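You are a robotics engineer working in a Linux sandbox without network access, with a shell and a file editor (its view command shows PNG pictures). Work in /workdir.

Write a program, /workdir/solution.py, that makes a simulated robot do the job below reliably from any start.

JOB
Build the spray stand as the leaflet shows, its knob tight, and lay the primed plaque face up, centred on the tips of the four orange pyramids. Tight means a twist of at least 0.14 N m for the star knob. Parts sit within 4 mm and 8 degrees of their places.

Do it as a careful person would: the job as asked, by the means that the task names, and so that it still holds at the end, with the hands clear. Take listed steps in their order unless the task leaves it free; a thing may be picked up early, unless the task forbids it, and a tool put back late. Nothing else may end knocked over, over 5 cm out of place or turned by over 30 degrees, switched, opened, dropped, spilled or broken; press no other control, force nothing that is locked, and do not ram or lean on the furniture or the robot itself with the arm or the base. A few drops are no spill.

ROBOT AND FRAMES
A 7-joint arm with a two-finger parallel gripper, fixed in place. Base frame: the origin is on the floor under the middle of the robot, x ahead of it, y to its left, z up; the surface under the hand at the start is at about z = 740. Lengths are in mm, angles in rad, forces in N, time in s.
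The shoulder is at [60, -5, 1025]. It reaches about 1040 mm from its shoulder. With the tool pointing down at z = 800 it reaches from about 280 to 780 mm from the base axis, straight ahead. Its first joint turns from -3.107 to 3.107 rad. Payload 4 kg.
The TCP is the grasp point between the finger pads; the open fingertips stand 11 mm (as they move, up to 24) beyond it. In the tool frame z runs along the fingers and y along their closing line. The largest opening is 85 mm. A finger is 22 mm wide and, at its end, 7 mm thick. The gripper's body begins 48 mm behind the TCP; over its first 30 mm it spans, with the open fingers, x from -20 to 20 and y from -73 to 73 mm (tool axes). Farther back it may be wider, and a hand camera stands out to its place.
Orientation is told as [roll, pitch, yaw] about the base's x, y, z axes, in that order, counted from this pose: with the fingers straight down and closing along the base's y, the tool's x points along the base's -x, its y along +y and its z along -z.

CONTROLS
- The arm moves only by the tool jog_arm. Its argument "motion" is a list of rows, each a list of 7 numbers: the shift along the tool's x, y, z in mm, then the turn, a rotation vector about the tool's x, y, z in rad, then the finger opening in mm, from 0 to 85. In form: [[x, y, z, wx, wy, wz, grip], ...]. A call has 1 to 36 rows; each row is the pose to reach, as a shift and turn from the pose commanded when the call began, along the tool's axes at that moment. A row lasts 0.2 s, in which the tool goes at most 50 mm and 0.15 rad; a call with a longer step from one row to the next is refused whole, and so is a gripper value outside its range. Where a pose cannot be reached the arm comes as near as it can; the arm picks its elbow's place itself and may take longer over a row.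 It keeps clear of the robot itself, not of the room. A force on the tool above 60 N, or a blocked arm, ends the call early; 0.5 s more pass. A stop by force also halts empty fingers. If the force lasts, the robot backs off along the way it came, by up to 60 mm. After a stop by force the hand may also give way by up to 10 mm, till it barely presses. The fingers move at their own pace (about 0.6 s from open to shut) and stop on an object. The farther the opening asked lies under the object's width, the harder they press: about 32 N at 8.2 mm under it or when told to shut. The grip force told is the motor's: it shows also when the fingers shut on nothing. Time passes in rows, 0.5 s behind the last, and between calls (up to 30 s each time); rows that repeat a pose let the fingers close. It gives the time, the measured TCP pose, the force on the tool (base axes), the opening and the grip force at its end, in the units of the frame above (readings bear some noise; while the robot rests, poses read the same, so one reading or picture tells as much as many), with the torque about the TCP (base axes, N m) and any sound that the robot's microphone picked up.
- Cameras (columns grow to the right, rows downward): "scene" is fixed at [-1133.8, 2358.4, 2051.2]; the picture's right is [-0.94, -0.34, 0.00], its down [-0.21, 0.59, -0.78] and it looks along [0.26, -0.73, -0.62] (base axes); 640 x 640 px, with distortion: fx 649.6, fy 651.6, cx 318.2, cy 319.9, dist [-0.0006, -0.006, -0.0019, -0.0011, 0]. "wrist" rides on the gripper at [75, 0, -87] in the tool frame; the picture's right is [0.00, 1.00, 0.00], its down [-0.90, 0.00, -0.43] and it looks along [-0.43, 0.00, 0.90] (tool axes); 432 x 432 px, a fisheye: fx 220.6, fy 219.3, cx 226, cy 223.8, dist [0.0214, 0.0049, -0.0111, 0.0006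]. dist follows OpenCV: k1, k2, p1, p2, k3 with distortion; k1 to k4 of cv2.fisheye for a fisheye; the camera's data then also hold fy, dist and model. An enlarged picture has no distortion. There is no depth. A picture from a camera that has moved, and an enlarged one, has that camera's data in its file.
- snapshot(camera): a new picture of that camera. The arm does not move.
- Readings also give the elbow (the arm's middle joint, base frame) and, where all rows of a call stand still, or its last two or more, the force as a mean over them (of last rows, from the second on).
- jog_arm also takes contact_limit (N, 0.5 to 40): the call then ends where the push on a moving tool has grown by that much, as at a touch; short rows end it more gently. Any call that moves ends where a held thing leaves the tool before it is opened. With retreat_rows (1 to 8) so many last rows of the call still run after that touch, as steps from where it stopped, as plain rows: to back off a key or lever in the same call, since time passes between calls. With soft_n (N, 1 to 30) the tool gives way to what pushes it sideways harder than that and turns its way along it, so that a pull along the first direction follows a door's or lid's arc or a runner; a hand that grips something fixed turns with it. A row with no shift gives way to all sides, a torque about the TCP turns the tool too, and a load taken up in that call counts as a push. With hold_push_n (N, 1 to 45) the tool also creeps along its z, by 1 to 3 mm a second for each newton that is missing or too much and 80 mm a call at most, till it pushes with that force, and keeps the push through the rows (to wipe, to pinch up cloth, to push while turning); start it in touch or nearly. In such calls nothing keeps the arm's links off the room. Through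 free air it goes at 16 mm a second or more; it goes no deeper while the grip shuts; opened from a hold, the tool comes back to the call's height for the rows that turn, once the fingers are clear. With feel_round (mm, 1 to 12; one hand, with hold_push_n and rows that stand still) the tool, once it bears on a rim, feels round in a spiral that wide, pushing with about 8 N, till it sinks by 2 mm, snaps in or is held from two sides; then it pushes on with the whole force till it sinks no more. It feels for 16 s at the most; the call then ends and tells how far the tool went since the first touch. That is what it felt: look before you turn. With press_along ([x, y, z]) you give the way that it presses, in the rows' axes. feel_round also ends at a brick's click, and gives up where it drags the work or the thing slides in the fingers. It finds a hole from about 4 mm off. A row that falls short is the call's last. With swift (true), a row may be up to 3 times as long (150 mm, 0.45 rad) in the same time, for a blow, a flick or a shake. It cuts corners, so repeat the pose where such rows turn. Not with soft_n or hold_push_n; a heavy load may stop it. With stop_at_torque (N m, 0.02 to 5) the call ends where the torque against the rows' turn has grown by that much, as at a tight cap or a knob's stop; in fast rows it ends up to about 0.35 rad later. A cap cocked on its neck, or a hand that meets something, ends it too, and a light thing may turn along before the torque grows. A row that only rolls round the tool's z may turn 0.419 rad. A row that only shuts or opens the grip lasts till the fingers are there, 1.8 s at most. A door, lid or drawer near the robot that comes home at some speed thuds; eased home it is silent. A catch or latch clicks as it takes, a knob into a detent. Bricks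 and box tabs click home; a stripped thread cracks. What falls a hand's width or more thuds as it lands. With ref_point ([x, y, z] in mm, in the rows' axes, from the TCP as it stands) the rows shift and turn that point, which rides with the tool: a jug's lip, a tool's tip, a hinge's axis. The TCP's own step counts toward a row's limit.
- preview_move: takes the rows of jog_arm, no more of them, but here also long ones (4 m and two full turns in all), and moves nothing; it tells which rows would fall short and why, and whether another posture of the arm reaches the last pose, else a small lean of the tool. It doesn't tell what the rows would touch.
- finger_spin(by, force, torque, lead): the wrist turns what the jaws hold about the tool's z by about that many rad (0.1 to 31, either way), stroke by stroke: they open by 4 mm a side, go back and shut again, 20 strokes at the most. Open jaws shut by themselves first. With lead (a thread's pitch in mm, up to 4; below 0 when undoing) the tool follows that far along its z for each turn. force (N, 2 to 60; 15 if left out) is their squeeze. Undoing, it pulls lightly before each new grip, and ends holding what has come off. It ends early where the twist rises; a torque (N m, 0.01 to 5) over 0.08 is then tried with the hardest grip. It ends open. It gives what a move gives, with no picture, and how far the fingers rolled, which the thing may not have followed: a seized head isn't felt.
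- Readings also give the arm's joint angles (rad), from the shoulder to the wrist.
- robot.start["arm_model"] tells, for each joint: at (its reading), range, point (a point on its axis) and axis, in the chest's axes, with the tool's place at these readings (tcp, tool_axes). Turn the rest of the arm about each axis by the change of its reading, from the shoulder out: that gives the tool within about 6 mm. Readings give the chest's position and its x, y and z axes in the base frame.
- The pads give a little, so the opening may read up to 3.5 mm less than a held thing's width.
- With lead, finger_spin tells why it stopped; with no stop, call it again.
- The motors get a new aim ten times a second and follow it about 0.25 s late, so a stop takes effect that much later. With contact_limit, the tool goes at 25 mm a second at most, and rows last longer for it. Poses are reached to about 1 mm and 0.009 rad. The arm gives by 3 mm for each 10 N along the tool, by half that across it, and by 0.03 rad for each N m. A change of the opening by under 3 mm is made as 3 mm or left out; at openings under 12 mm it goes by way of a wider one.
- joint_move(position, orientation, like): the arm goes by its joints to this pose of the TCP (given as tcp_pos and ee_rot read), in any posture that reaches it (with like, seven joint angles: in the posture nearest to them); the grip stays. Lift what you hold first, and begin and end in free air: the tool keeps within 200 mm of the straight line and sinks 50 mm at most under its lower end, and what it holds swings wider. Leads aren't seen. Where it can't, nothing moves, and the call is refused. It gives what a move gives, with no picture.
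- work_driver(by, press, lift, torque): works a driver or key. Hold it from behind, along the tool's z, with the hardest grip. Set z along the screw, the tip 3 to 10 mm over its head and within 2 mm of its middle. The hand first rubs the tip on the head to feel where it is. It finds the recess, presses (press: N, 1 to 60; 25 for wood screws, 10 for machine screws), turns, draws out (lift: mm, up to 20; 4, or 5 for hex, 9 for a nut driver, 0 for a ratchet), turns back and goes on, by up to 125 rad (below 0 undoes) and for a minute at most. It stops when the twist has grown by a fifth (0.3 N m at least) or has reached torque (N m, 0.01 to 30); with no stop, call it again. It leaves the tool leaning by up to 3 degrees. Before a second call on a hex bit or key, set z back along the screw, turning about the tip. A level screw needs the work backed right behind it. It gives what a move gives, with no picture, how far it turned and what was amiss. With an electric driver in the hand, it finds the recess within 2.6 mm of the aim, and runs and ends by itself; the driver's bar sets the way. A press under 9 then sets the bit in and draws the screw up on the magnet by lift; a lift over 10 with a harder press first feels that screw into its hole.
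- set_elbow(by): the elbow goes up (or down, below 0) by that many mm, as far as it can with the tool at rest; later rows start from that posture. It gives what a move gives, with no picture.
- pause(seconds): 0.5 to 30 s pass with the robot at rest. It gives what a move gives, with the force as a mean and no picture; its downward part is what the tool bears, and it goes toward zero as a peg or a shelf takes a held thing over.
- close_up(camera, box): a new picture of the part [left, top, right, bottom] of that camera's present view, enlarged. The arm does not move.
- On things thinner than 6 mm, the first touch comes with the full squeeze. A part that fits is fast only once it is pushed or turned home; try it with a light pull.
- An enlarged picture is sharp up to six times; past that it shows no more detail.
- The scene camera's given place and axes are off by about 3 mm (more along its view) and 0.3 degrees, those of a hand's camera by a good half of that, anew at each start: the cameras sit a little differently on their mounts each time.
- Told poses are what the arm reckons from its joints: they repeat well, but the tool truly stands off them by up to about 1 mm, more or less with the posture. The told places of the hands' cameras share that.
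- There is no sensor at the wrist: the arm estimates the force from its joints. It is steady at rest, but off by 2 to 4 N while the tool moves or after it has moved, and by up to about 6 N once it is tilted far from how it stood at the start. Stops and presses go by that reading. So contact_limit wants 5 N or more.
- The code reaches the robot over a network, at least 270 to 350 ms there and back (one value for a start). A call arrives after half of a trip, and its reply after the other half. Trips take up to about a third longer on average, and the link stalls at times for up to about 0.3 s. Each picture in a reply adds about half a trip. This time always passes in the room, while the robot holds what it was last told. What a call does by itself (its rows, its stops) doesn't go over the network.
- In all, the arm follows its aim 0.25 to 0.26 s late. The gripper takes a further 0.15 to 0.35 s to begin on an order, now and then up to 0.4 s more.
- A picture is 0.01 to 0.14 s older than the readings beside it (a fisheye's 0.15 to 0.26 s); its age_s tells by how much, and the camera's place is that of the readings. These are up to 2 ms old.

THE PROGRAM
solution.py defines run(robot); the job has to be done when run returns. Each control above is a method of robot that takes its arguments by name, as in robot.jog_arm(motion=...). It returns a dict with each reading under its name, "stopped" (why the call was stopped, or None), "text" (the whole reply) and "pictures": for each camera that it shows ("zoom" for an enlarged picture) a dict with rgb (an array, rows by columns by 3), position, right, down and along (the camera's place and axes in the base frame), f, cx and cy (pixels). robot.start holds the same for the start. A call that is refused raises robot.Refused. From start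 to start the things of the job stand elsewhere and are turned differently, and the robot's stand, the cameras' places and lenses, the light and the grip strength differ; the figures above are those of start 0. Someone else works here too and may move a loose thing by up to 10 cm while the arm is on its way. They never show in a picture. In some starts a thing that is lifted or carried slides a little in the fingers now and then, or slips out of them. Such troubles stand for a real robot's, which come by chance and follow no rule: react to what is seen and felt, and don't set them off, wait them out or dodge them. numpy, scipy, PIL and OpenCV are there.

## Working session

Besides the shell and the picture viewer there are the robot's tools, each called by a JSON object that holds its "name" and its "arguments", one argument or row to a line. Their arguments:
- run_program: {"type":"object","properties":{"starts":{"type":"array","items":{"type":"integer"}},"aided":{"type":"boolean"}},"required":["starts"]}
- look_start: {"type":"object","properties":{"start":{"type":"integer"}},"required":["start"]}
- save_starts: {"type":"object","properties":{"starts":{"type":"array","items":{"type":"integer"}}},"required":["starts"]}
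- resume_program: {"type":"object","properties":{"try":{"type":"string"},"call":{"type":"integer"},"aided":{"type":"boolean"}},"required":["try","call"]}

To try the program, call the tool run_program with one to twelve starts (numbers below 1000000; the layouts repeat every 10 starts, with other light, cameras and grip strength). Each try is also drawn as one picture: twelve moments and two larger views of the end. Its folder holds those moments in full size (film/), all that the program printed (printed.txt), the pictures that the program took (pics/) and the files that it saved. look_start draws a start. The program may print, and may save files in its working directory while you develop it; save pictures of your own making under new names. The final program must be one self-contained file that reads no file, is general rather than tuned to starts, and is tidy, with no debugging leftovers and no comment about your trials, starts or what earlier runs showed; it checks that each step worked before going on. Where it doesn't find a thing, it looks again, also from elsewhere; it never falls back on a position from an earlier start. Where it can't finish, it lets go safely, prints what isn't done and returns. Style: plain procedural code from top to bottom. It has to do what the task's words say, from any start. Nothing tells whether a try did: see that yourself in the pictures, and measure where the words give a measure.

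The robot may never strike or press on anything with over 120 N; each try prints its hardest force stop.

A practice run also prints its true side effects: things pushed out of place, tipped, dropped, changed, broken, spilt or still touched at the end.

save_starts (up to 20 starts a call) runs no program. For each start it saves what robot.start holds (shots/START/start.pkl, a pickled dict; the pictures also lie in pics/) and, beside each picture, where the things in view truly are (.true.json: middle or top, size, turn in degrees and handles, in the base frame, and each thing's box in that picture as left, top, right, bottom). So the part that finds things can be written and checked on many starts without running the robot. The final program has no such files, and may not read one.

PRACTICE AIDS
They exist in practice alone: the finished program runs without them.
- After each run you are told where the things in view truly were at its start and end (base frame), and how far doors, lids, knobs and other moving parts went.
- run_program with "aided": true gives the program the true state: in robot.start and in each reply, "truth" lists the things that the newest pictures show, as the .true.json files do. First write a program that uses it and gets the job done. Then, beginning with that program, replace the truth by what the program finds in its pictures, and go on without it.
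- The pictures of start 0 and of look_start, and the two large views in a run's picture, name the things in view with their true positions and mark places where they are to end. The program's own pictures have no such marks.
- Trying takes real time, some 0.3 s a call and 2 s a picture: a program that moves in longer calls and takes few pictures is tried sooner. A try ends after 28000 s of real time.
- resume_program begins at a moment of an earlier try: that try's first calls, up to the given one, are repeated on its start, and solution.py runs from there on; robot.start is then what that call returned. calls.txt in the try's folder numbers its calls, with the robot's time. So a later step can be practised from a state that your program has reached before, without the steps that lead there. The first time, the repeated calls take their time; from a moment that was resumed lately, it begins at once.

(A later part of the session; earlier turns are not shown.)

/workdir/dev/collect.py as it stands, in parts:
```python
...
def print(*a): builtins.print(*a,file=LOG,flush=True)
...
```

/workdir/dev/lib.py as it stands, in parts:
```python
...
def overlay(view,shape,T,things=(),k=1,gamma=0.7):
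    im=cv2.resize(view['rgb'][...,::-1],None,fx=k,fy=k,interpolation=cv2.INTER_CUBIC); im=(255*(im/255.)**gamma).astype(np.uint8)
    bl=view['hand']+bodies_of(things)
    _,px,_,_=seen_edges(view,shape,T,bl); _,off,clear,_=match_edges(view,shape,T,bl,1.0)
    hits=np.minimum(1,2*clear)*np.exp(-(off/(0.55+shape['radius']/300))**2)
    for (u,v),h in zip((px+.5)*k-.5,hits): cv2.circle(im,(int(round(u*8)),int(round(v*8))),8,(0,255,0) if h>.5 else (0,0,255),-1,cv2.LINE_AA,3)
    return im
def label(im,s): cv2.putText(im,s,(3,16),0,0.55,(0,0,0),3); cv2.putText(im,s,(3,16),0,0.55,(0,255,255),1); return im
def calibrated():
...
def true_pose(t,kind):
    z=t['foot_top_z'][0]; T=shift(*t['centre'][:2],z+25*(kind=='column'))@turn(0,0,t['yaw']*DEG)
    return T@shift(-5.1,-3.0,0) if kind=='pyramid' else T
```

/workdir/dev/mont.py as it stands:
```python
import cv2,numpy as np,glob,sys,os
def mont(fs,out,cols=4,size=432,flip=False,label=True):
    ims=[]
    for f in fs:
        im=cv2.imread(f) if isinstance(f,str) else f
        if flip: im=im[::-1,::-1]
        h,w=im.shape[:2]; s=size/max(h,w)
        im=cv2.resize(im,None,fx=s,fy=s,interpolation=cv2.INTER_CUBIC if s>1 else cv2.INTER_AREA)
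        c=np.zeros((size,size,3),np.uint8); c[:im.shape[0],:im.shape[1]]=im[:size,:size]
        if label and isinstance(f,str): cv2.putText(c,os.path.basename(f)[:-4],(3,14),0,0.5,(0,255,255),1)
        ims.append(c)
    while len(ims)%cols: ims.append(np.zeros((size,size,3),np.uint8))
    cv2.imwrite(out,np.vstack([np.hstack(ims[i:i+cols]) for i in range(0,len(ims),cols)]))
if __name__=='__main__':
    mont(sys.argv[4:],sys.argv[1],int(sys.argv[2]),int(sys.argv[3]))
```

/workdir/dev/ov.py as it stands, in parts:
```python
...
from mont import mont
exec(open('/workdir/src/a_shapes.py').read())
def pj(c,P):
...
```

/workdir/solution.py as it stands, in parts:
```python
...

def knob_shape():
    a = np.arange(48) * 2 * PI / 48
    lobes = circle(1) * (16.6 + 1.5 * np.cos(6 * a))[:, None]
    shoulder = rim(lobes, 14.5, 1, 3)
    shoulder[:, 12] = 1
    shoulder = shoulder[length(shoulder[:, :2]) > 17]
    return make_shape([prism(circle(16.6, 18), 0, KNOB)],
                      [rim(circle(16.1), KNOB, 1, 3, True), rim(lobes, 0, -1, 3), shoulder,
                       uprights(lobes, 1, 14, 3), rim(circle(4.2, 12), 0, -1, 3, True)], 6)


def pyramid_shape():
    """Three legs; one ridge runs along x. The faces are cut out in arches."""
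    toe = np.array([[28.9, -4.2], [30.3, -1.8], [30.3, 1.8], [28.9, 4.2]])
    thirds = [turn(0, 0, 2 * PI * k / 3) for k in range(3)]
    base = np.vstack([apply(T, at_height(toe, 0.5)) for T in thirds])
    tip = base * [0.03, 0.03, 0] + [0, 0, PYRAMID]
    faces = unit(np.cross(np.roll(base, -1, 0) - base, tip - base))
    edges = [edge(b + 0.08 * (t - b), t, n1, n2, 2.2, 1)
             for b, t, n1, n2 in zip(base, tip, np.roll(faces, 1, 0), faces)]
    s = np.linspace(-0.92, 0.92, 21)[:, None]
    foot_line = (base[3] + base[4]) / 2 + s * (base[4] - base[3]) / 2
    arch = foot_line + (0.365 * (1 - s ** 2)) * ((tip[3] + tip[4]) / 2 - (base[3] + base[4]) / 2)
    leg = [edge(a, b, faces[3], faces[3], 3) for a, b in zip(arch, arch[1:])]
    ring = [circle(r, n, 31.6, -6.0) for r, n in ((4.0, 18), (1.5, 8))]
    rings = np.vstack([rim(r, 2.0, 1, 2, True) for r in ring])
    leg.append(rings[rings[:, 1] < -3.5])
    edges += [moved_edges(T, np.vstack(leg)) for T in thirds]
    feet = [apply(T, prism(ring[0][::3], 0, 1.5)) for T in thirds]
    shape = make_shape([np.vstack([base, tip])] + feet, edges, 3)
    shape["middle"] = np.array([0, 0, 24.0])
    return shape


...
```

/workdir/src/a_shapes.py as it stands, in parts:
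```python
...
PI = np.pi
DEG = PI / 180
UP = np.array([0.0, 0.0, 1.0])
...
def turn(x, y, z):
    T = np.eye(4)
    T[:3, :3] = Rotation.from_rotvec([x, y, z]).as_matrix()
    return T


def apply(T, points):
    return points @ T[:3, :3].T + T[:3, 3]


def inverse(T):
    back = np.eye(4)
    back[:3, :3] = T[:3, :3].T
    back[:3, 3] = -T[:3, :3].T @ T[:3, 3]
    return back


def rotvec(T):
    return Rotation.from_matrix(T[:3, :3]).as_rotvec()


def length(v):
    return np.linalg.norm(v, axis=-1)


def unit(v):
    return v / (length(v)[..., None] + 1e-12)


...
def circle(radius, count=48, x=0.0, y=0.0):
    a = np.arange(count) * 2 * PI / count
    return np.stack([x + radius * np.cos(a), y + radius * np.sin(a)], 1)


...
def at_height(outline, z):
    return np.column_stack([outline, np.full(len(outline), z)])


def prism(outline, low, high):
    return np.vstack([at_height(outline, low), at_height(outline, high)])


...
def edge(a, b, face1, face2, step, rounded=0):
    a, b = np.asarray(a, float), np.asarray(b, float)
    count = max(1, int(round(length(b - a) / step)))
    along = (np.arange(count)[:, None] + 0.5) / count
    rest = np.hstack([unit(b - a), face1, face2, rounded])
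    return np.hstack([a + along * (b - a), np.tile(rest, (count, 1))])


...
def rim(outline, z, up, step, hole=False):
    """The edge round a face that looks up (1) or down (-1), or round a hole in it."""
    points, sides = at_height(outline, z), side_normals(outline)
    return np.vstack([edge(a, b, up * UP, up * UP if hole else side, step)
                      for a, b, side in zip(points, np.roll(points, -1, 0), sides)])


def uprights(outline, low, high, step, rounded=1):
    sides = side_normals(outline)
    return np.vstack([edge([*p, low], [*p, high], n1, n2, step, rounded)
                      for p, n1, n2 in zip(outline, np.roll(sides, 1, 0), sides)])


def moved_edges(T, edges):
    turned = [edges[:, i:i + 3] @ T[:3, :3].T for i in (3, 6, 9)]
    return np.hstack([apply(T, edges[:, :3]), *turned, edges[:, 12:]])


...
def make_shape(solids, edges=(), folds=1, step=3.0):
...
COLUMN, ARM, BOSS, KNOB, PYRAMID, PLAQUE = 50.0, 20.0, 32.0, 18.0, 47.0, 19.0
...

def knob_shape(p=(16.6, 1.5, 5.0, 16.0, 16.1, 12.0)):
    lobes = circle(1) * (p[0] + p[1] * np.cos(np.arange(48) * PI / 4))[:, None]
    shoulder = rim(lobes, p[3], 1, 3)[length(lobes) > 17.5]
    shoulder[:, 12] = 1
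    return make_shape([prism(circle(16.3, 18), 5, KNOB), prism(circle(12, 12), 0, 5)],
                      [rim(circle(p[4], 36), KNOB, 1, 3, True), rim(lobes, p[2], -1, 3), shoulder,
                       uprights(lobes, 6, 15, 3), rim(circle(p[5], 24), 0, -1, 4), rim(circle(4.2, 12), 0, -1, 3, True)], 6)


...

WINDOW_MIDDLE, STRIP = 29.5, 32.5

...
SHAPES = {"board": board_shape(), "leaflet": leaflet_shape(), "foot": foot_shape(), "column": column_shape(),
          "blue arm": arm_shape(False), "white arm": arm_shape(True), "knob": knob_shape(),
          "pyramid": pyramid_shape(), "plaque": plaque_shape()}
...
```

```bash
cd /workdir; cat src/d_fit.py; cat dev/lib.py dev/collect.py dev/opt_shape.py dev/t_ortho.py
```

```text
# ---------------------------------------------------------------- fitting edges

FREE = np.array([30, 30, 30, 1, 1, 1])
FLAT = np.array([30, 30, 0.02, 2e-4, 2e-4, 1])
BIN, TURNS = 5, 8


def sample(image, pixels):
    return cv2.remap(image, pixels.astype(np.float32), None, cv2.INTER_LINEAR, borderMode=cv2.BORDER_REPLICATE)


def slopes(view):
    """The picture's gradients along its columns and rows, in units of its grain."""
    if "slopes" not in view:
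        image = cv2.GaussianBlur(np.sqrt(view["rgb"].astype(np.float32) + 4), (0, 0), 0.7 if "dist" in view else 1.2)
        gx, gy = cv2.Sobel(image, -1, 1, 0) / 8, cv2.Sobel(image, -1, 0, 1) / 8
        grain = 0.012 + np.median(np.hypot(length(gx), length(gy)))
        view["slopes"] = gx / grain, gy / grain
    return view["slopes"]


def contrast(gx, gy, nx, ny):
    return np.maximum(0, length(gx * nx + gy * ny) - 0.7 * length(gx * ny - gy * nx))


def seen_edges(view, shape, T, blockers=None):
    """The edge points that show: place, pixel, the edge's normal in the picture, and weight."""
    edges, eye = moved_edges(T, shape["edges"]), view["pose"][:3, 3]
    toward = unit(eye - edges[:, :3])
    a, b = (edges[:, 6:9] * toward).sum(1), (edges[:, 9:12] * toward).sum(1)
    keep = np.where(edges[:, 12] > 0, a * b < 0, np.maximum(a, b) > 0.1)
    pixels = project(view, edges[:, :3])
    keep &= (pixels > 3).all(1) & (pixels < np.array(view["rgb"].shape[1::-1]) - 4).all(1)
    if blockers is not None:
        points = edges[keep, :3]
        keep[keep] = ~hidden(points, eye, [(shape, T)], -0.7) & ~hidden(points, eye, blockers, 0.3)
    points, along, pixels = edges[keep, :3], edges[keep, 3:6], pixels[keep]
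    tangent = unit(project(view, points + 0.1 * along) - pixels)
    return points, pixels, tangent[:, ::-1] * [1, -1], length(np.cross(along, toward[keep]))


def match_edges(view, shape, T, blockers, reach):
    """For each edge point that shows: how its motion shifts it, how far off (mm) the picture's edge is, and how clear."""
    points, pixels, normals, weights = seen_edges(view, shape, T, blockers)
    if not len(points):
        return np.zeros((0, 6)), np.zeros(0), np.zeros(0), np.zeros(0)
    rates = np.stack([((project(view, points + d) - pixels) * normals).sum(1) for d in np.eye(3) * 0.1], 1) * 10
    scale = length(rates)
    span = max(2.0, reach * np.median(scale))
    steps = np.arange(-int(span) - 6, int(span) + 7)
    across = pixels[:, None] + steps[:, None] * normals[:, None]
    profile = contrast(*(sample(g, across) for g in slopes(view)), normals[:, None, :1], normals[:, None, 1:])
    left, middle, right = profile[:, 4:-6], profile[:, 5:-5], profile[:, 6:-4]
    clear = np.maximum(0, middle - np.minimum(profile[:, :-10], profile[:, 10:]) - 0.6)
    clear = clear / (clear + 1.5) * ((middle >= left) & (middle > right))
    off = steps[5:-5] + (right - left) / np.maximum(2 * (2 * middle - left - right), 1e-6)
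    rows, best = np.arange(len(points)), (clear * np.exp(-(steps[5:-5] / span) ** 2)).argmax(1)
    clear = clear[rows, best]
    rates /= scale[:, None]
    levers = np.hstack([rates, np.cross(points - apply(T, shape["middle"]), rates)])
    return levers, np.where(clear > 0, off[rows, best] / scale, 0), clear, weights


def fit(shape, T, views, things=(), loose=FREE, axes=np.eye(4), reaches=(4, 3, 2, 1.5, 1, 0.7, 0.7), prior=None):
    """Shift and turn the shape till its edges lie on those in the pictures.

    It may leave the prior pose by about `loose`, along and about `axes`. Returns the
    pose, the share of its edges that were found, and the evidence that they give.
    """
    prior = T if prior is None else prior
    stiffness = np.kron(np.eye(2), axes[:3, :3].T) / loose[:, None]
    for reach in (*reaches, None):
        found = [match_edges(v, shape, T, v["hand"] + bodies_of(things), reach or 1.0) for v in views]
        levers, off, clear, weights = (np.concatenate(column) for column in zip(*found))
        if reach is None:
            break
        middle = apply(T, shape["middle"])
        drift = np.hstack([middle - apply(prior, shape["middle"]), rotvec(T @ inverse(prior))])
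        step = np.zeros(6)
        for _ in range(3):
            w = weights * clear ** 2 / (1 + ((off - levers @ step) / (0.35 * reach)) ** 2)
            step = np.linalg.solve((levers.T * w) @ levers + stiffness.T @ stiffness,
                                   levers.T @ (w * off) - stiffness.T @ stiffness @ drift)
        T = shift(*middle + step[:3]) @ turn(*step[3:]) @ shift(*-middle) @ T
    hits = np.minimum(1, 2 * clear) * np.exp(-(off / (0.55 + shape["radius"] / 300)) ** 2)
    return T, weights @ hits / (weights.sum() + 10), weights @ (hits - 0.35)


def edge_maps(view):
    """Coarse maps of the picture's edges, one for each of several directions."""
    if "maps" not in view:
        maps = []
        for a in np.arange(TURNS) * PI / TURNS:
            edge_map = contrast(*slopes(view), np.float32(np.cos(a)), np.float32(np.sin(a)))
            edge_map = np.maximum(0, edge_map - cv2.GaussianBlur(edge_map, (0, 0), 4) - 0.5)
            edge_map = cv2.dilate(edge_map / (edge_map + 1.5), np.ones((BIN, BIN)))
            maps.append(cv2.GaussianBlur(edge_map, (0, 0), 0.7 * BIN)[::BIN, ::BIN])
        view["maps"] = np.array(maps)
    return view["maps"]


def search(shape, poses, shifts, views):
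    """For each pose the best of the shifts; (score, pose) pairs, best first."""
    middle, tables = apply(poses[0], shape["middle"]), []
    for view in views:
        cells = np.rint((project(view, middle + shifts) - project(view, middle)) / BIN).astype(int)
        wide = min(np.abs(cells).max(), 40)
        padded = np.pad(edge_maps(view) - 0.15, ((0, 0), (wide, wide + 1), (wide, wide + 1)))
        windows = np.lib.stride_tricks.sliding_window_view(padded, (2 * wide + 1,) * 2, (1, 2))
        tables.append((view, windows, np.clip(cells + wide, 0, 2 * wide)))
    results = []
    for T in poses:
        scores = 0
        for view, windows, cells in tables:
            _, pixels, normals, weights = (column[::2] for column in seen_edges(view, shape, T))
            u, v = np.rint(pixels / BIN).astype(int).T
            k = np.rint(np.arctan2(normals[:, 1], normals[:, 0]) * TURNS / PI).astype(int) % TURNS
            scores = scores + np.tensordot(weights.astype(np.float32), windows[k, v, u], 1)[cells[:, 1], cells[:, 0]]
        results.append((scores.max(), shift(*shifts[scores.argmax()]) @ T))
    return sorted(results, key=lambda r: -r[0])


def mismatch(shape, A, B):
    """Distance and angle between two poses of a shape, its symmetry aside."""
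    distance = length(apply(A, shape["middle"]) - apply(B, shape["middle"]))
    return distance, min(apart(A @ twin, B)[1] for twin in shape["twins"])


def best_fit(shape, poses, shifts, views, things, count=5, **options):
    """Search, then fit the best few poses that differ from each other."""
    seeds = []
    for _, T in search(shape, poses, shifts, views)[:40 * count]:
        if len(seeds) < count and all((np.array(mismatch(shape, T, S)) > (6, 0.3)).any() for S in seeds):
            seeds.append(T)
    return max((fit(shape, T, views, things, **options) for T in seeds), key=lambda f: f[2])


def lattice(*axes):
    return np.stack(np.meshgrid(*axes), -1).reshape(-1, len(axes))


def with_up(shape, up, yaw, middle):
    """The pose of a shape with this direction of its own pointing up."""
    axis = unit(np.cross(up, UP) + [1e-6, 0, 0])
    tipped = turn(*axis * np.arccos(np.clip(up[2], -1, 1)))
    return shift(*middle) @ turn(0, 0, yaw) @ tipped @ shift(*-shape["middle"])


def locate(kind, guess, views, things):
    """The pose of a part near the guess and the share of its edges found there."""
    shape = SHAPES[kind]
    middle, across = apply(guess, shape["middle"]), np.arange(-24, 25, 1.5)
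    shifts = lattice(across, across, np.arange(-18, 31, 3))
    if shape["radius"] > 60:
        yaws = yaw_of(guess) + np.arange(-12, 13, 2) * DEG
    else:
        yaws = np.arange(0, 360, 6) * DEG
    poses = [with_up(shape, UP, yaw, middle) for yaw in yaws if yaw - yaws[0] < yaw_of(shape["twins"][1 % len(shape["twins"])]) % (2 * PI) or len(shape["twins"]) == 1]
    best = best_fit(shape, poses, shifts, views, things, 3)
    if best[1] < SURE:
        k = np.arange(170) + 0.5
        ups = np.column_stack([circle(1, 377)[(k.astype(int) * 144) % 377] * np.sqrt(1 - (1 - k / 85) ** 2)[:, None], 1 - k / 85])
        ups = [up for up in ups if np.argmax([apply(twin, up) @ [0.5, 0.2, 0.8] for twin in shape["twins"]]) == 0]
        poses = [with_up(shape, up, yaw, middle) for up in ups for yaw in np.arange(0, 360, 15) * DEG]
        best = max(best, best_fit(shape, poses, shifts, views, things, 8), key=lambda f: f[2])
    return best[:2]


SURE = 0.7
import sys,glob,pickle,time,os
sys.path.insert(0,'/workdir/dev')
from mont import mont
for f in sorted(glob.glob('/workdir/src/*.py')): exec(compile(open(f).read(),f,'exec'))
np.set_printoptions(precision=2,suppress=True,linewidth=170)
NAMES={'square column':'column','blue cross arm':'blue arm','white cross arm':'white arm','orange pyramid':'pyramid','primed plaque':'plaque','star knob':'knob','stand foot':'foot','spray kit board':'board'}
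def dataset():
    for f in sorted(glob.glob('/workdir/runs/01[24]_start*/data.pkl')):
        d=pickle.load(open(f,'rb')); d['name']=f.split('/')[-2]
        allv=d['fingers']+d['survey']+[v for c in d['close'] for v in c['views']]
        tr={}
        for v in allv:
            v['hand']=[(hand_shape(v['gap']),v['tool'])]
            for t in v['truth'] or []:
                if t['name'] in NAMES and not any(k[0]==t['name'] and length(np.array(k[1])-t['centre'])<5 for k in tr): tr[(t['name'],tuple(t['centre']))]=t
        d['truth']=[dict(t,kind=NAMES[t['name']]) for t in tr.values()]
        yield d
def overlay(view,shape,T,things=(),k=1,gamma=0.7):
    im=cv2.resize(view['rgb'][...,::-1],None,fx=k,fy=k,interpolation=cv2.INTER_CUBIC); im=(255*(im/255.)**gamma).astype(np.uint8)
    bl=view['hand']+bodies_of(things)
    _,px,_,_=seen_edges(view,shape,T,bl); _,off,clear,_=match_edges(view,shape,T,bl,1.0)
    hits=np.minimum(1,2*clear)*np.exp(-(off/(0.55+shape['radius']/300))**2)
    for (u,v),h in zip((px+.5)*k-.5,hits): cv2.circle(im,(int(round(u*8)),int(round(v*8))),8,(0,255,0) if h>.5 else (0,0,255),-1,cv2.LINE_AA,3)
    return im
def label(im,s): cv2.putText(im,s,(3,16),0,0.55,(0,0,0),3); cv2.putText(im,s,(3,16),0,0.55,(0,255,255),1); return im
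def calibrated():
    if os.path.exists('/tmp/cal.pkl'):
        D=pickle.load(open('/tmp/cal.pkl','rb'))
    else:
        D=list(dataset()); a=np.arange(-9,9.1,1.5)
        for d in D:
            v=dict(d['fingers'][0],hand=[]); v['pose']=v['pose'].copy(); v['pose'][:3,3]=apply(v['tool'],np.array([75,0,-88.]))
            T,q,_=best_fit(open_hand_outline(),[v['tool']@shift(*s) for s in lattice(a[1:-1],a[2:-2],a)],np.zeros((1,3)),[v],[],3,loose=np.array([9,9,9,1e-4,1e-4,1e-4]),reaches=(1.5,1,1,.7,.5))
            d['mount']=np.array([75,0,-88.])-(inverse(v['tool'])@T)[:3,3]; print(d['name'],d['mount'],q)
            for v in d['survey']+[v for c in d['close'] for v in c['views']]: v['pose'][:3,3]=apply(v['tool'],d['mount']); v.pop('hand')
            d.pop('start'); d.pop('fingers')
        pickle.dump(D,open('/tmp/cal.pkl','wb'))
    for d in D:
        for v in d['survey']+[v for c in d['close'] for v in c['views']]: v['hand']=[(hand_shape(v['gap']),v['tool'])]
    return D
def true_pose(t,kind):
    z=t['foot_top_z'][0]; T=shift(*t['centre'][:2],z+25*(kind=='column'))@turn(0,0,t['yaw']*DEG)
    return T@shift(-5.1,-3.0,0) if kind=='pyramid' else T


import pickle, time, builtins
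LOG=open('log.txt','w')
def print(*a): builtins.print(*a,file=LOG,flush=True)
NAMES={'square column':'column','blue cross arm':'blue arm','white cross arm':'white arm','orange pyramid':'pyramid','primed plaque':'plaque','star knob':'knob','stand foot':'foot','spray kit board':'board'}
def truth_things(truth):
    out=[]
    for t in truth:
        k=NAMES.get(t['name'])
        if not k: continue
        z=t['foot_top_z'][0]
        if k=='column': z=t['centre'][2]
        if k=='board': z+=15
        yaw=t['yaw']*DEG+(PI/2 if 'arm' in k else 0)*0
        out.append(dict(kind=k,pose=shift(t['centre'][0],t['centre'][1],z)@turn(0,0,yaw),truth=t))
    return out
def slim(v):
    v=dict(v); v.pop('hand'); v['gap']=NOW['reply']['finger_gap']; v['truth']=LAST[0]; return v
LAST=[None]
_vf=view_from
def view_from(reply,name):
    LAST[0]=reply.get('truth'); return _vf(reply,name)
_jog=jog
def jog(poses,gap=None,**o):
    r=_jog(poses,gap,**o)
    d=inverse(poses[-1])@tool_pose()
    print('jog',len(poses),(tool_pose()-poses[-1])[:3,3].round(1),rotvec(d).round(3),np.round(NOW['reply']['joint angles'],2),joints_for(poses[-1]).round(2),r)
    return r
_cl=close_look
def close_look(p,m):
    a=tool_pose(); v=_cl(p,m); print('   settle',(tool_pose()-a)[:3,3].round(2),(inverse(v['tool'])@v['pose'])[:3,3].round(2),rotvec(inverse(v['tool'])@v['pose']).round(4)); return slim(v)
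def run(robot):
    NOW.update({'robot':robot,'reply':robot.start,'gap':85,'held':None,'things':[],'table':740.0,'camera offset':np.zeros(3)})
    NOW['aim']=tool_pose(); NOW['lens']=robot.start['pictures']['wrist']; NOW['mount']=inverse(tool_pose())@camera_pose(NOW['lens'])
    data={'start':{k:v for k,v in robot.start.items()},'survey':[],'close':[]}
    NOW['things']=truth_things(robot.start['truth'])
    a0=azimuth(NOW['aim'][:3,3]); print('start az',a0/DEG,NOW['aim'][:3,3])
    swing_to(from_polar(a0,500,1060,0,0,0))
    data['fingers']=[close_look(apply(tool_pose(),np.array([[0,-45,0],[0,45,0.]])),12)]
    for a in (-95,-60,-25,10,45):
        travel(from_polar(a*DEG,500,1070,0,-0.05,0)); data['survey'].append(slim(wide_look()))
    tr={}
    for v in [robot.start]+data['survey']:
        for t in v['truth']: tr[(t['name'],round(t['centre'][0]/5),round(t['centre'][1]/5))]=t
    NOW['things']=truth_things(tr.values())
    foot=[t for t in NOW['things'] if t['kind']=='foot'][0]
    NOW['things'].append(dict(kind='leaflet',pose=foot['pose']@shift(0,190,-15)))
    rng=np.random.default_rng(int(time.time()*1000)%100000)
    for t in sorted(NOW['things'],key=lambda t:-azimuth(t['pose'][:3,3])):
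        if t['kind'] in('board','leaflet'): continue
        sh=SHAPES[t['kind']]
        G=shift(*rng.normal(0,5,2),0)@t['pose']
        pts=apply(G,sh['skin'][::7])
        t0=time.time()
        vs=two_looks(pts,25,others(t))
        print(t['kind'],G[:3,3].round(),time.time()-t0)
        data['close'].append(dict(kind=t['kind'],guess=G,views=vs,truth=t['truth']))
    set_gap(36); data['fingers'].append(close_look(apply(tool_pose(),np.array([[0,-25,10],[0,25,10.]])),12))
    pickle.dump(data,open('data.pkl','wb'))
    def err(tag,T):
        A=tool_pose(); print('PREC',tag,*(A-T)[:3,3].round(1),*(rotvec(A@inverse(T))*1000).round(0))
    set_gap(85)
    for k in range(6):
        while True:
            T=from_polar(azimuth(foot['pose'][:3,3])+rng.uniform(-.1,.1),rng.uniform(520,640),920,0,0,rng.uniform(-1.5,1.5))
            if k%2: T=T@turn(0.5,0,0)
            if strain(T)+strain(raised(T,50))<2: break
        travel(raised(T,50)); err('top',raised(T,50))
        for h in (30,12,0):
            target=raised(T,h); A=tool_pose()
            goal=shift(*(target-A)[:3,3])@NOW['aim'] if (k%3==1 and h==12) or (k%3==2 and h<30) else raised(NOW['aim'],{30:-20,12:-18,0:-12}[h])
            slide(goal,step=10); err('%d_%d'%(k%3,h),target)
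exec(open('/workdir/dev/lib.py').read())
import inspect, geo
def optimise(make,items,iters=6,sig=1.0):
    p=np.array(inspect.signature(make).parameters['p'].default,float); p0=p.copy()
    for it in range(iters):
        sh=make(p); E=sh['edges'][:,:3]; dE=[]
        for i in range(len(p)):
            q=p.copy(); q[i]+=1e-3; e=make(q)['edges'][:,:3]; dE.append((e-E)/1e-3 if len(e)==len(E) else 0*E)
        dE=np.array(dE); tree=cKDTree(E); H=np.eye(len(p))/sig**2; b=(p0-p)/sig**2; Q=[]; reach=max(.7,2-.4*it)
        for I in items:
            I['T'],q,_=fit(sh,I['T'],I['views'],loose=I['loose'],axes=I.get('axes',np.eye(4)),reaches=(reach,reach,1),prior=I.setdefault('T0',I['T'])); Q.append(q); I['q']=q; T=I['T']
            A=[];L=[];O=[];W=[]
            for v in I['views']:
                pts=seen_edges(v,sh,T,v['hand'])[0]; lev,off,cl,w=match_edges(v,sh,T,v['hand'],reach)
                if not len(pts): continue
                idx=tree.query(apply(inverse(T),pts))[1]
                A.append(np.einsum('pnk,nk->np',dE[:,idx],lev[:,:3]@T[:3,:3])); L.append(lev); O.append(off); W.append(I.get('w',1)*w*cl**2/(1+(off/(.4*reach))**2))
            A,L,O,W=map(np.concatenate,(A,L,O,W)); St=np.kron(np.eye(2),I.get('axes',np.eye(4))[:3,:3].T)/I['loose'][:,None]
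            K=np.linalg.inv((L.T*W)@L+St.T@St); C=(A.T*W)@L
            H+=(A.T*W)@A-C@K@C.T; b+=A.T@(W*O)-C@K@(L.T@(W*O))
        p+=np.linalg.solve(H,b); print(it,'q %.3f min %.2f'%(np.mean(Q),min(Q)))
    print(tuple(p.round(2).tolist())); print(np.sqrt(np.diag(np.linalg.inv(H)))); return make(p)
def old(f):
    c=geo.load(f); c['pose']=camera_pose(c); c['hand']=[]; return c
if __name__=='__main__':
    D=calibrated(); kind=sys.argv[1]; items=[]
    for d in D:
        for c in d['close']:
            if c['kind']!=kind: continue
            if c['truth']['tilt']: items.append(dict(views=c['views'],T=locate(kind,c['guess'],c['views'],[])[0],loose=FREE,w=3))
            else: items.append(dict(views=c['views'],T=true_pose(c['truth'],kind),loose=np.array([1,1,.1,2e-4,2e-4,.02])))
    if kind=='pyramid':
        for f in ('007_start1/pics/109','007_start1/pics/115','009_start1/pics/108'):
            v=old(f'runs/{f}_zoom.png'); u=np.argwhere((v['rgb'][...,0].astype(int)-v['rgb'][...,1])>70).mean(0)[::-1]
            P=geo.onz(v,*u,778); sh=SHAPES[kind]; a=np.arange(-15,16,1.)
            T,q,_=best_fit(sh,[shift(P[0],P[1],755)@turn(0,0,y*DEG) for y in range(0,120,4)],lattice(a,a,[0]),[v],[],3,loose=np.array([9,9,.5,2e-4,2e-4,1])); print(f,q)
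            items.append(dict(views=[v],T=T,loose=np.array([3,3,.5,2e-4,2e-4,.1]),w=10))
    sh=optimise({'pyramid':pyramid_shape,'knob':knob_shape}[kind],items)
    ims=[]
    for I in items[-3:]+sorted(items,key=lambda I:I['q'])[:5]:
        v=I['views'][0]; im=overlay(v,sh,I['T'],k=2); u=(project(v,apply(I['T'],sh['middle']))*2).astype(int); h=330 if kind=='pyramid' else 220
        ims.append(label(im[max(0,u[1]-h):u[1]+h,max(0,u[0]-h):u[0]+h].copy(),'%.2f'%I['q']))
    mont(ims,f'pics/{kind}.png',4,450)
exec(open('/workdir/dev/lib.py').read())
ims=[]
for d in dataset():
    foot=[t for t in d['truth'] if t['kind']=='foot'][0]; F=shift(*foot['centre'][:2],755)@turn(0,0,foot['yaw']*DEG)
    col=[t for t in d['truth'] if t['kind']=='column'][0]
    v=min(d['survey'],key=lambda v: length(v['pose'][:2,3]-col['centre'][:2]))
    g=np.moveaxis(np.mgrid[-120:121,-120:121],0,-1)*2.5+v['pose'][:2,3]
    P=np.concatenate([g,np.full(g.shape[:2]+(1,),780.)],-1)
    u=project(v,P).astype(np.float32)
    im=cv2.remap(v['rgb'],u[...,0],u[...,1],cv2.INTER_LINEAR)
    bg=cv2.medianBlur(im,41)
    l=np.log(cv2.GaussianBlur(im.astype(np.float32),(0,0),1.2)+4)-np.log(cv2.GaussianBlur(bg.astype(np.float32),(0,0),2)+4)
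    f=np.stack([l.mean(-1)/0.15,(l[...,0]-l[...,2])/0.06,(l[...,0]-2*l[...,1]+l[...,2])/0.04],-1)
    s=np.clip(length(f)/2.5,0,1)
    ims+=[im[...,::-1].copy(),np.clip(128+f*40,0,255).astype(np.uint8),cv2.cvtColor((s*255).astype(np.uint8),cv2.COLOR_GRAY2BGR)]
mont(ims,'pics/a.png',6,280)
```

View /workdir/start0/pics/000_scene.png

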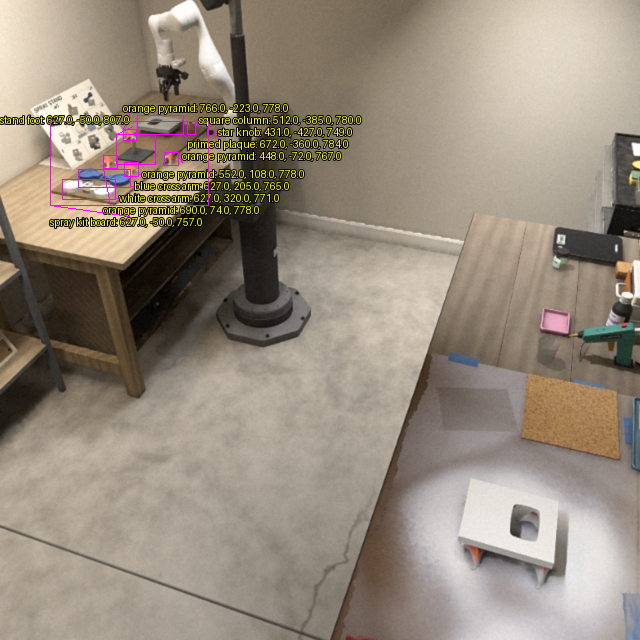

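```bash
cd /workdir; python3 - <<'E'
exec(open('/workdir/dev/lib.py').read())
D=calibrated()
ims=[]
for d in D[2:6]:
    ims+=[v['rgb'][...,::-1].copy() for v in d['survey']]
mont(ims,'pics/a.png',5,380)
for t in D[2]['truth']: print({k:v for k,v in t.items() if k not in ('box',)})
E
cat dev/mont.py; ls pics
```

```text
{'name': 'square column', 'centre': [512.0, -385.0, 780.0], 'size': [34.0, 34.0, 50.0], 'yaw': 33.0, 'tilt': 0, 'foot_top_z': [755.0, 805.0], 'kind': 'column'}
{'name': 'blue cross arm', 'centre': [627.0, 205.0, 765.0], 'size': [243.0, 83.0, 20.0], 'yaw': 0.0, 'tilt': 0, 'foot_top_z': [755.0, 775.0], 'kind': 'blue arm'}
{'name': 'white cross arm', 'centre': [627.0, 320.0, 771.0], 'size': [243.0, 83.0, 32.0], 'yaw': 0.0, 'tilt': 0, 'foot_top_z': [755.0, 787.0], 'kind': 'white arm'}
{'name': 'orange pyramid', 'centre': [552.0, 108.0, 778.0], 'size': [60.0, 63.0, 47.0], 'yaw': 120.0, 'tilt': 0, 'foot_top_z': [755.0, 802.0], 'kind': 'pyramid'}
{'name': 'orange pyramid', 'centre': [448.0, -72.0, 767.0], 'size': [60.0, 63.0, 47.0], 'yaw': 117.0, 'tilt': 19, 'foot_top_z': [731.0, 803.0], 'kind': 'pyramid'}
{'name': 'orange pyramid', 'centre': [766.0, -223.0, 778.0], 'size': [60.0, 63.0, 47.0], 'yaw': -58.0, 'tilt': 0, 'foot_top_z': [755.0, 802.0], 'kind': 'pyramid'}
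{'name': 'orange pyramid', 'centre': [690.0, 74.0, 778.0], 'size': [60.0, 63.0, 47.0], 'yaw': 121.0, 'tilt': 0, 'foot_top_z': [755.0, 802.0], 'kind': 'pyramid'}
{'name': 'primed plaque', 'centre': [672.0, -360.0, 784.0], 'size': [146.0, 178.0, 19.0], 'yaw': -90.0, 'tilt': 0, 'foot_top_z': [775.0, 794.0], 'kind': 'plaque'}
{'name': 'star knob', 'centre': [431.0, -427.0, 749.0], 'size': [36.0, 34.0, 18.0], 'yaw': 26.0, 'tilt': 0, 'foot_top_z': [740.0, 758.0], 'kind': 'knob'}
{'name': 'stand foot', 'centre': [627.0, -50.0, 807.0], 'size': [130.0, 130.0, 105.0], 'yaw': -90.0, 'tilt': 0, 'foot_top_z': [755.0, 860.0], 'kind': 'foot'}
{'name': 'spray kit board', 'centre': [627.0, -50.0, 757.0], 'size': [840.0, 320.0, 35.0], 'yaw': -90.0, 'tilt': 0, 'foot_top_z': [740.0, 775.0], 'kind': 'board'}
import cv2,numpy as np,glob,sys,os
def mont(fs,out,cols=4,size=432,flip=False,label=True):
    ims=[]
    for f in fs:
        im=cv2.imread(f) if isinstance(f,str) else f
        if flip: im=im[::-1,::-1]
        h,w=im.shape[:2]; s=size/max(h,w)
        im=cv2.resize(im,None,fx=s,fy=s,interpolation=cv2.INTER_CUBIC if s>1 else cv2.INTER_AREA)
        c=np.zeros((size,size,3),np.uint8); c[:im.shape[0],:im.shape[1]]=im[:size,:size]
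        if label and isinstance(f,str): cv2.putText(c,os.path.basename(f)[:-4],(3,14),0,0.5,(0,255,255),1)
        ims.append(c)
    while len(ims)%cols: ims.append(np.zeros((size,size,3),np.uint8))
    cv2.imwrite(out,np.vstack([np.hstack(ims[i:i+cols]) for i in range(0,len(ims),cols)]))
if __name__=='__main__':
    mont(sys.argv[4:],sys.argv[1],int(sys.argv[2]),int(sys.argv[3]))
a.png
b.png
c.png
knob.png
leaf.png
pyramid.png
s.png
w.png
```

View /workdir/pics/a.png

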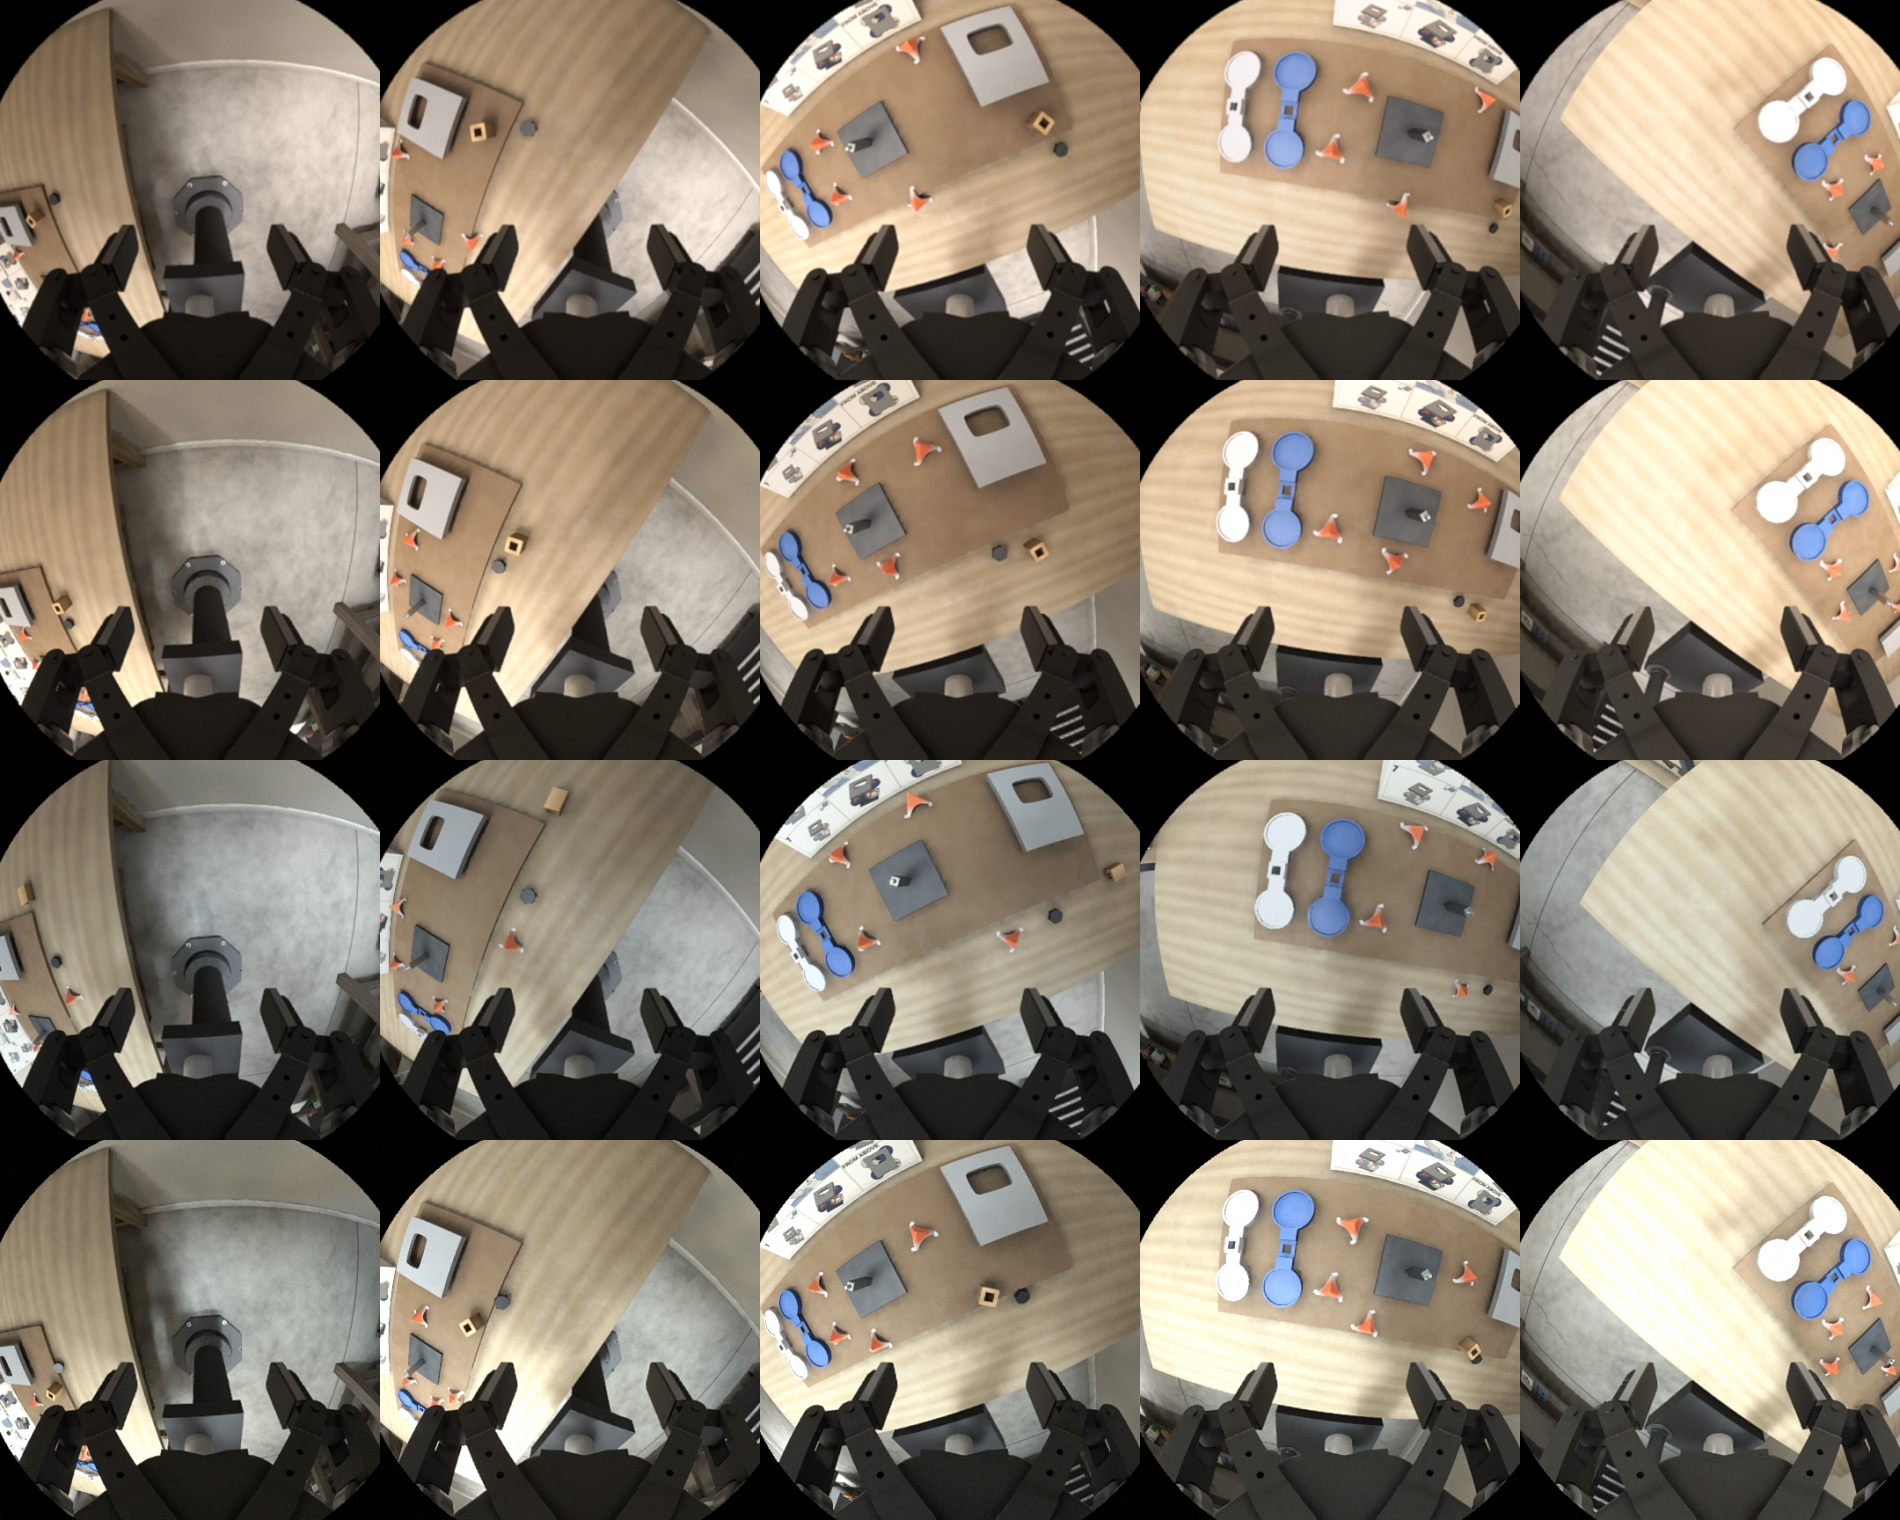

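```bash
cd /workdir; python3 - <<'E'
s=open('src/a_shapes.py').read()
a=s.index('def knob_shape'); b=s.index('WINDOW_MIDDLE, STRIP')
new='''def knob_shape():
    lobes = circle(1) * (16.5 + 1.45 * np.cos(np.arange(48) * PI / 4))[:, None]
    shoulder = rim(lobes, 16.8, 1, 3)[length(lobes) > 17.4]
    shoulder[:, 12] = 1
    return make_shape([prism(circle(16.3, 18), 5, KNOB), prism(circle(11.5, 12), 0, 5)],
                      [rim(circle(16.1, 36), KNOB, 1, 3, True), rim(lobes, 4.8, -1, 3), shoulder,
                       uprights(lobes, 6, 15, 3), rim(circle(11.5, 24), 0, -1, 4),
                       rim(circle(4.2, 12), 0, -1, 3, True)], 6)


def pyramid_shape():
    """Three legs with a ring at each foot; one ridge runs along x. The faces are cut out in arches."""
    thirds = [turn(0, 0, 2 * PI * k / 3) for k in range(3)]
    toe = at_height(np.array([[28.37, -4.95], [29.85, -1.66], [29.85, 1.66], [28.37, 4.95]]), 1.0)
    peak = at_height(np.array([[1.08, -0.51], [1.28, -0.2], [1.28, 0.2], [1.08, 0.51]]), 47.18)
    base, tip = (np.vstack([apply(T, corners) for T in thirds]) for corners in (toe, peak))
    faces = unit(np.cross(np.roll(base, -1, 0) - base, tip - base))
    edges = [edge(b + 0.08 * (t - b), t, n1, n2, 2.2, 1)
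             for b, t, n1, n2 in zip(base, tip, np.roll(faces, 1, 0), faces)]
    s = np.linspace(-1, 1, 25)
    arch = np.column_stack([-13.55 - 5.04 * s ** 2 + 1.68 * s ** 4, 21 * s, 15.98 - 12.42 * s ** 2 + 0.45 * s ** 4])
    ring = circle(4.02, 18, 31.59, -5.81)
    leg = [edge(a, b, faces[7], faces[7], 4) for a, b in zip(arch, arch[1:])]
    leg += [rim(ring, 2, 1, 2, True)[(ring[:, 1] < -3.5) | (ring[:, 0] > 34)],
            rim(circle(1.5, 6, 31.59, -5.81), 2, 1, 2, True),
            edge([33.1, -1.5, 2], [33.1, 1.3, 2], UP, UP, 1.4), edge([32.8, 1.6, 2], [30.4, 1.6, 2], UP, UP, 1.2)]
    edges += [moved_edges(T, np.vstack(leg)) for T in thirds]
    shape = make_shape([np.vstack([base, tip])] + [apply(T, prism(ring[::3], 0, 1.5)) for T in thirds], edges, 3)
    shape["middle"] = np.array([0, 0, 20.0])
    return shape


'''
s=s[:a]+new+s[b:]
open('src/a_shapes.py','w').write(s)
E
cat > dev/t_big.py <<'E'
exec(open('/workdir/dev/lib.py').read())
D=calibrated(); ims=[]
for kind in sys.argv[1:]:
    sh=SHAPES[kind]; n=0
    for d in D:
        for c in d['close']:
            if c['kind']!=kind: continue
            T0=true_pose(c['truth'],kind)
            T,q,_=fit(sh,T0,c['views'],loose=np.array([3,3,3,2e-4,2e-4,.05]),reaches=(2,1.5,1,1,.7))
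            print(kind,d['name'],(T-T0)[:3,3],(rotvec(T@inverse(T0))/DEG)[2].round(2),'%.2f'%q)
            n+=1
            if n in(3,6): ims.append(label(overlay(c['views'][0],sh,T,k=1),'%.2f'%q))
mont(ims,'pics/a.png',2,760)
E
python3 dev/t_big.py 'blue arm' 'white arm'
```

```text
blue arm 012_start10 [0.3  0.66 0.71] -0.04 0.71
blue arm 012_start18 [-0.31  0.69  0.56] 0.06 0.72
blue arm 014_start20 [-0.12  0.53 -0.3 ] 0.1 0.74
blue arm 014_start21 [0.12 0.67 0.46] 0.02 0.79
blue arm 014_start22 [-0.35  0.27 -0.07] -0.21 0.74
blue arm 014_start23 [0.09 0.41 0.57] 0.05 0.77
blue arm 014_start24 [-0.4   0.81  1.  ] 0.16 0.67
blue arm 014_start25 [-0.17  0.04  0.19] -0.17 0.75
blue arm 014_start26 [-0.88  0.35 -0.32] -0.16 0.68
blue arm 014_start27 [0.11 0.15 0.1 ] -0.06 0.81
blue arm 014_start28 [-0.2   0.87  0.64] 0.03 0.72
blue arm 014_start29 [-0.45  0.48  0.29] 0.07 0.77
white arm 012_start10 [0.13 0.75 1.44] -0.02 0.55
white arm 012_start18 [-0.02  0.14  0.64] 0.14 0.54
white arm 014_start20 [-0.18  0.19 -0.03] 0.14 0.61
white arm 014_start21 [-0.11  0.52  0.44] 0.04 0.60
white arm 014_start22 [-0.56  0.55  0.71] -0.18 0.65
white arm 014_start23 [0.24 0.48 0.39] 0.04 0.71
white arm 014_start24 [-0.41  0.58  0.27] 0.18 0.75
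white arm 014_start25 [-0.27  0.36  0.66] -0.16 0.62
white arm 014_start26 [-0.77  0.06  0.81] -0.2 0.55
white arm 014_start27 [0.05 0.07 0.26] -0.02 0.60
white arm 014_start28 [-0.06  0.23  1.2 ] 0.03 0.56
white arm 014_start29 [-0.21 -0.63 -0.2 ] 0.09 0.70
```

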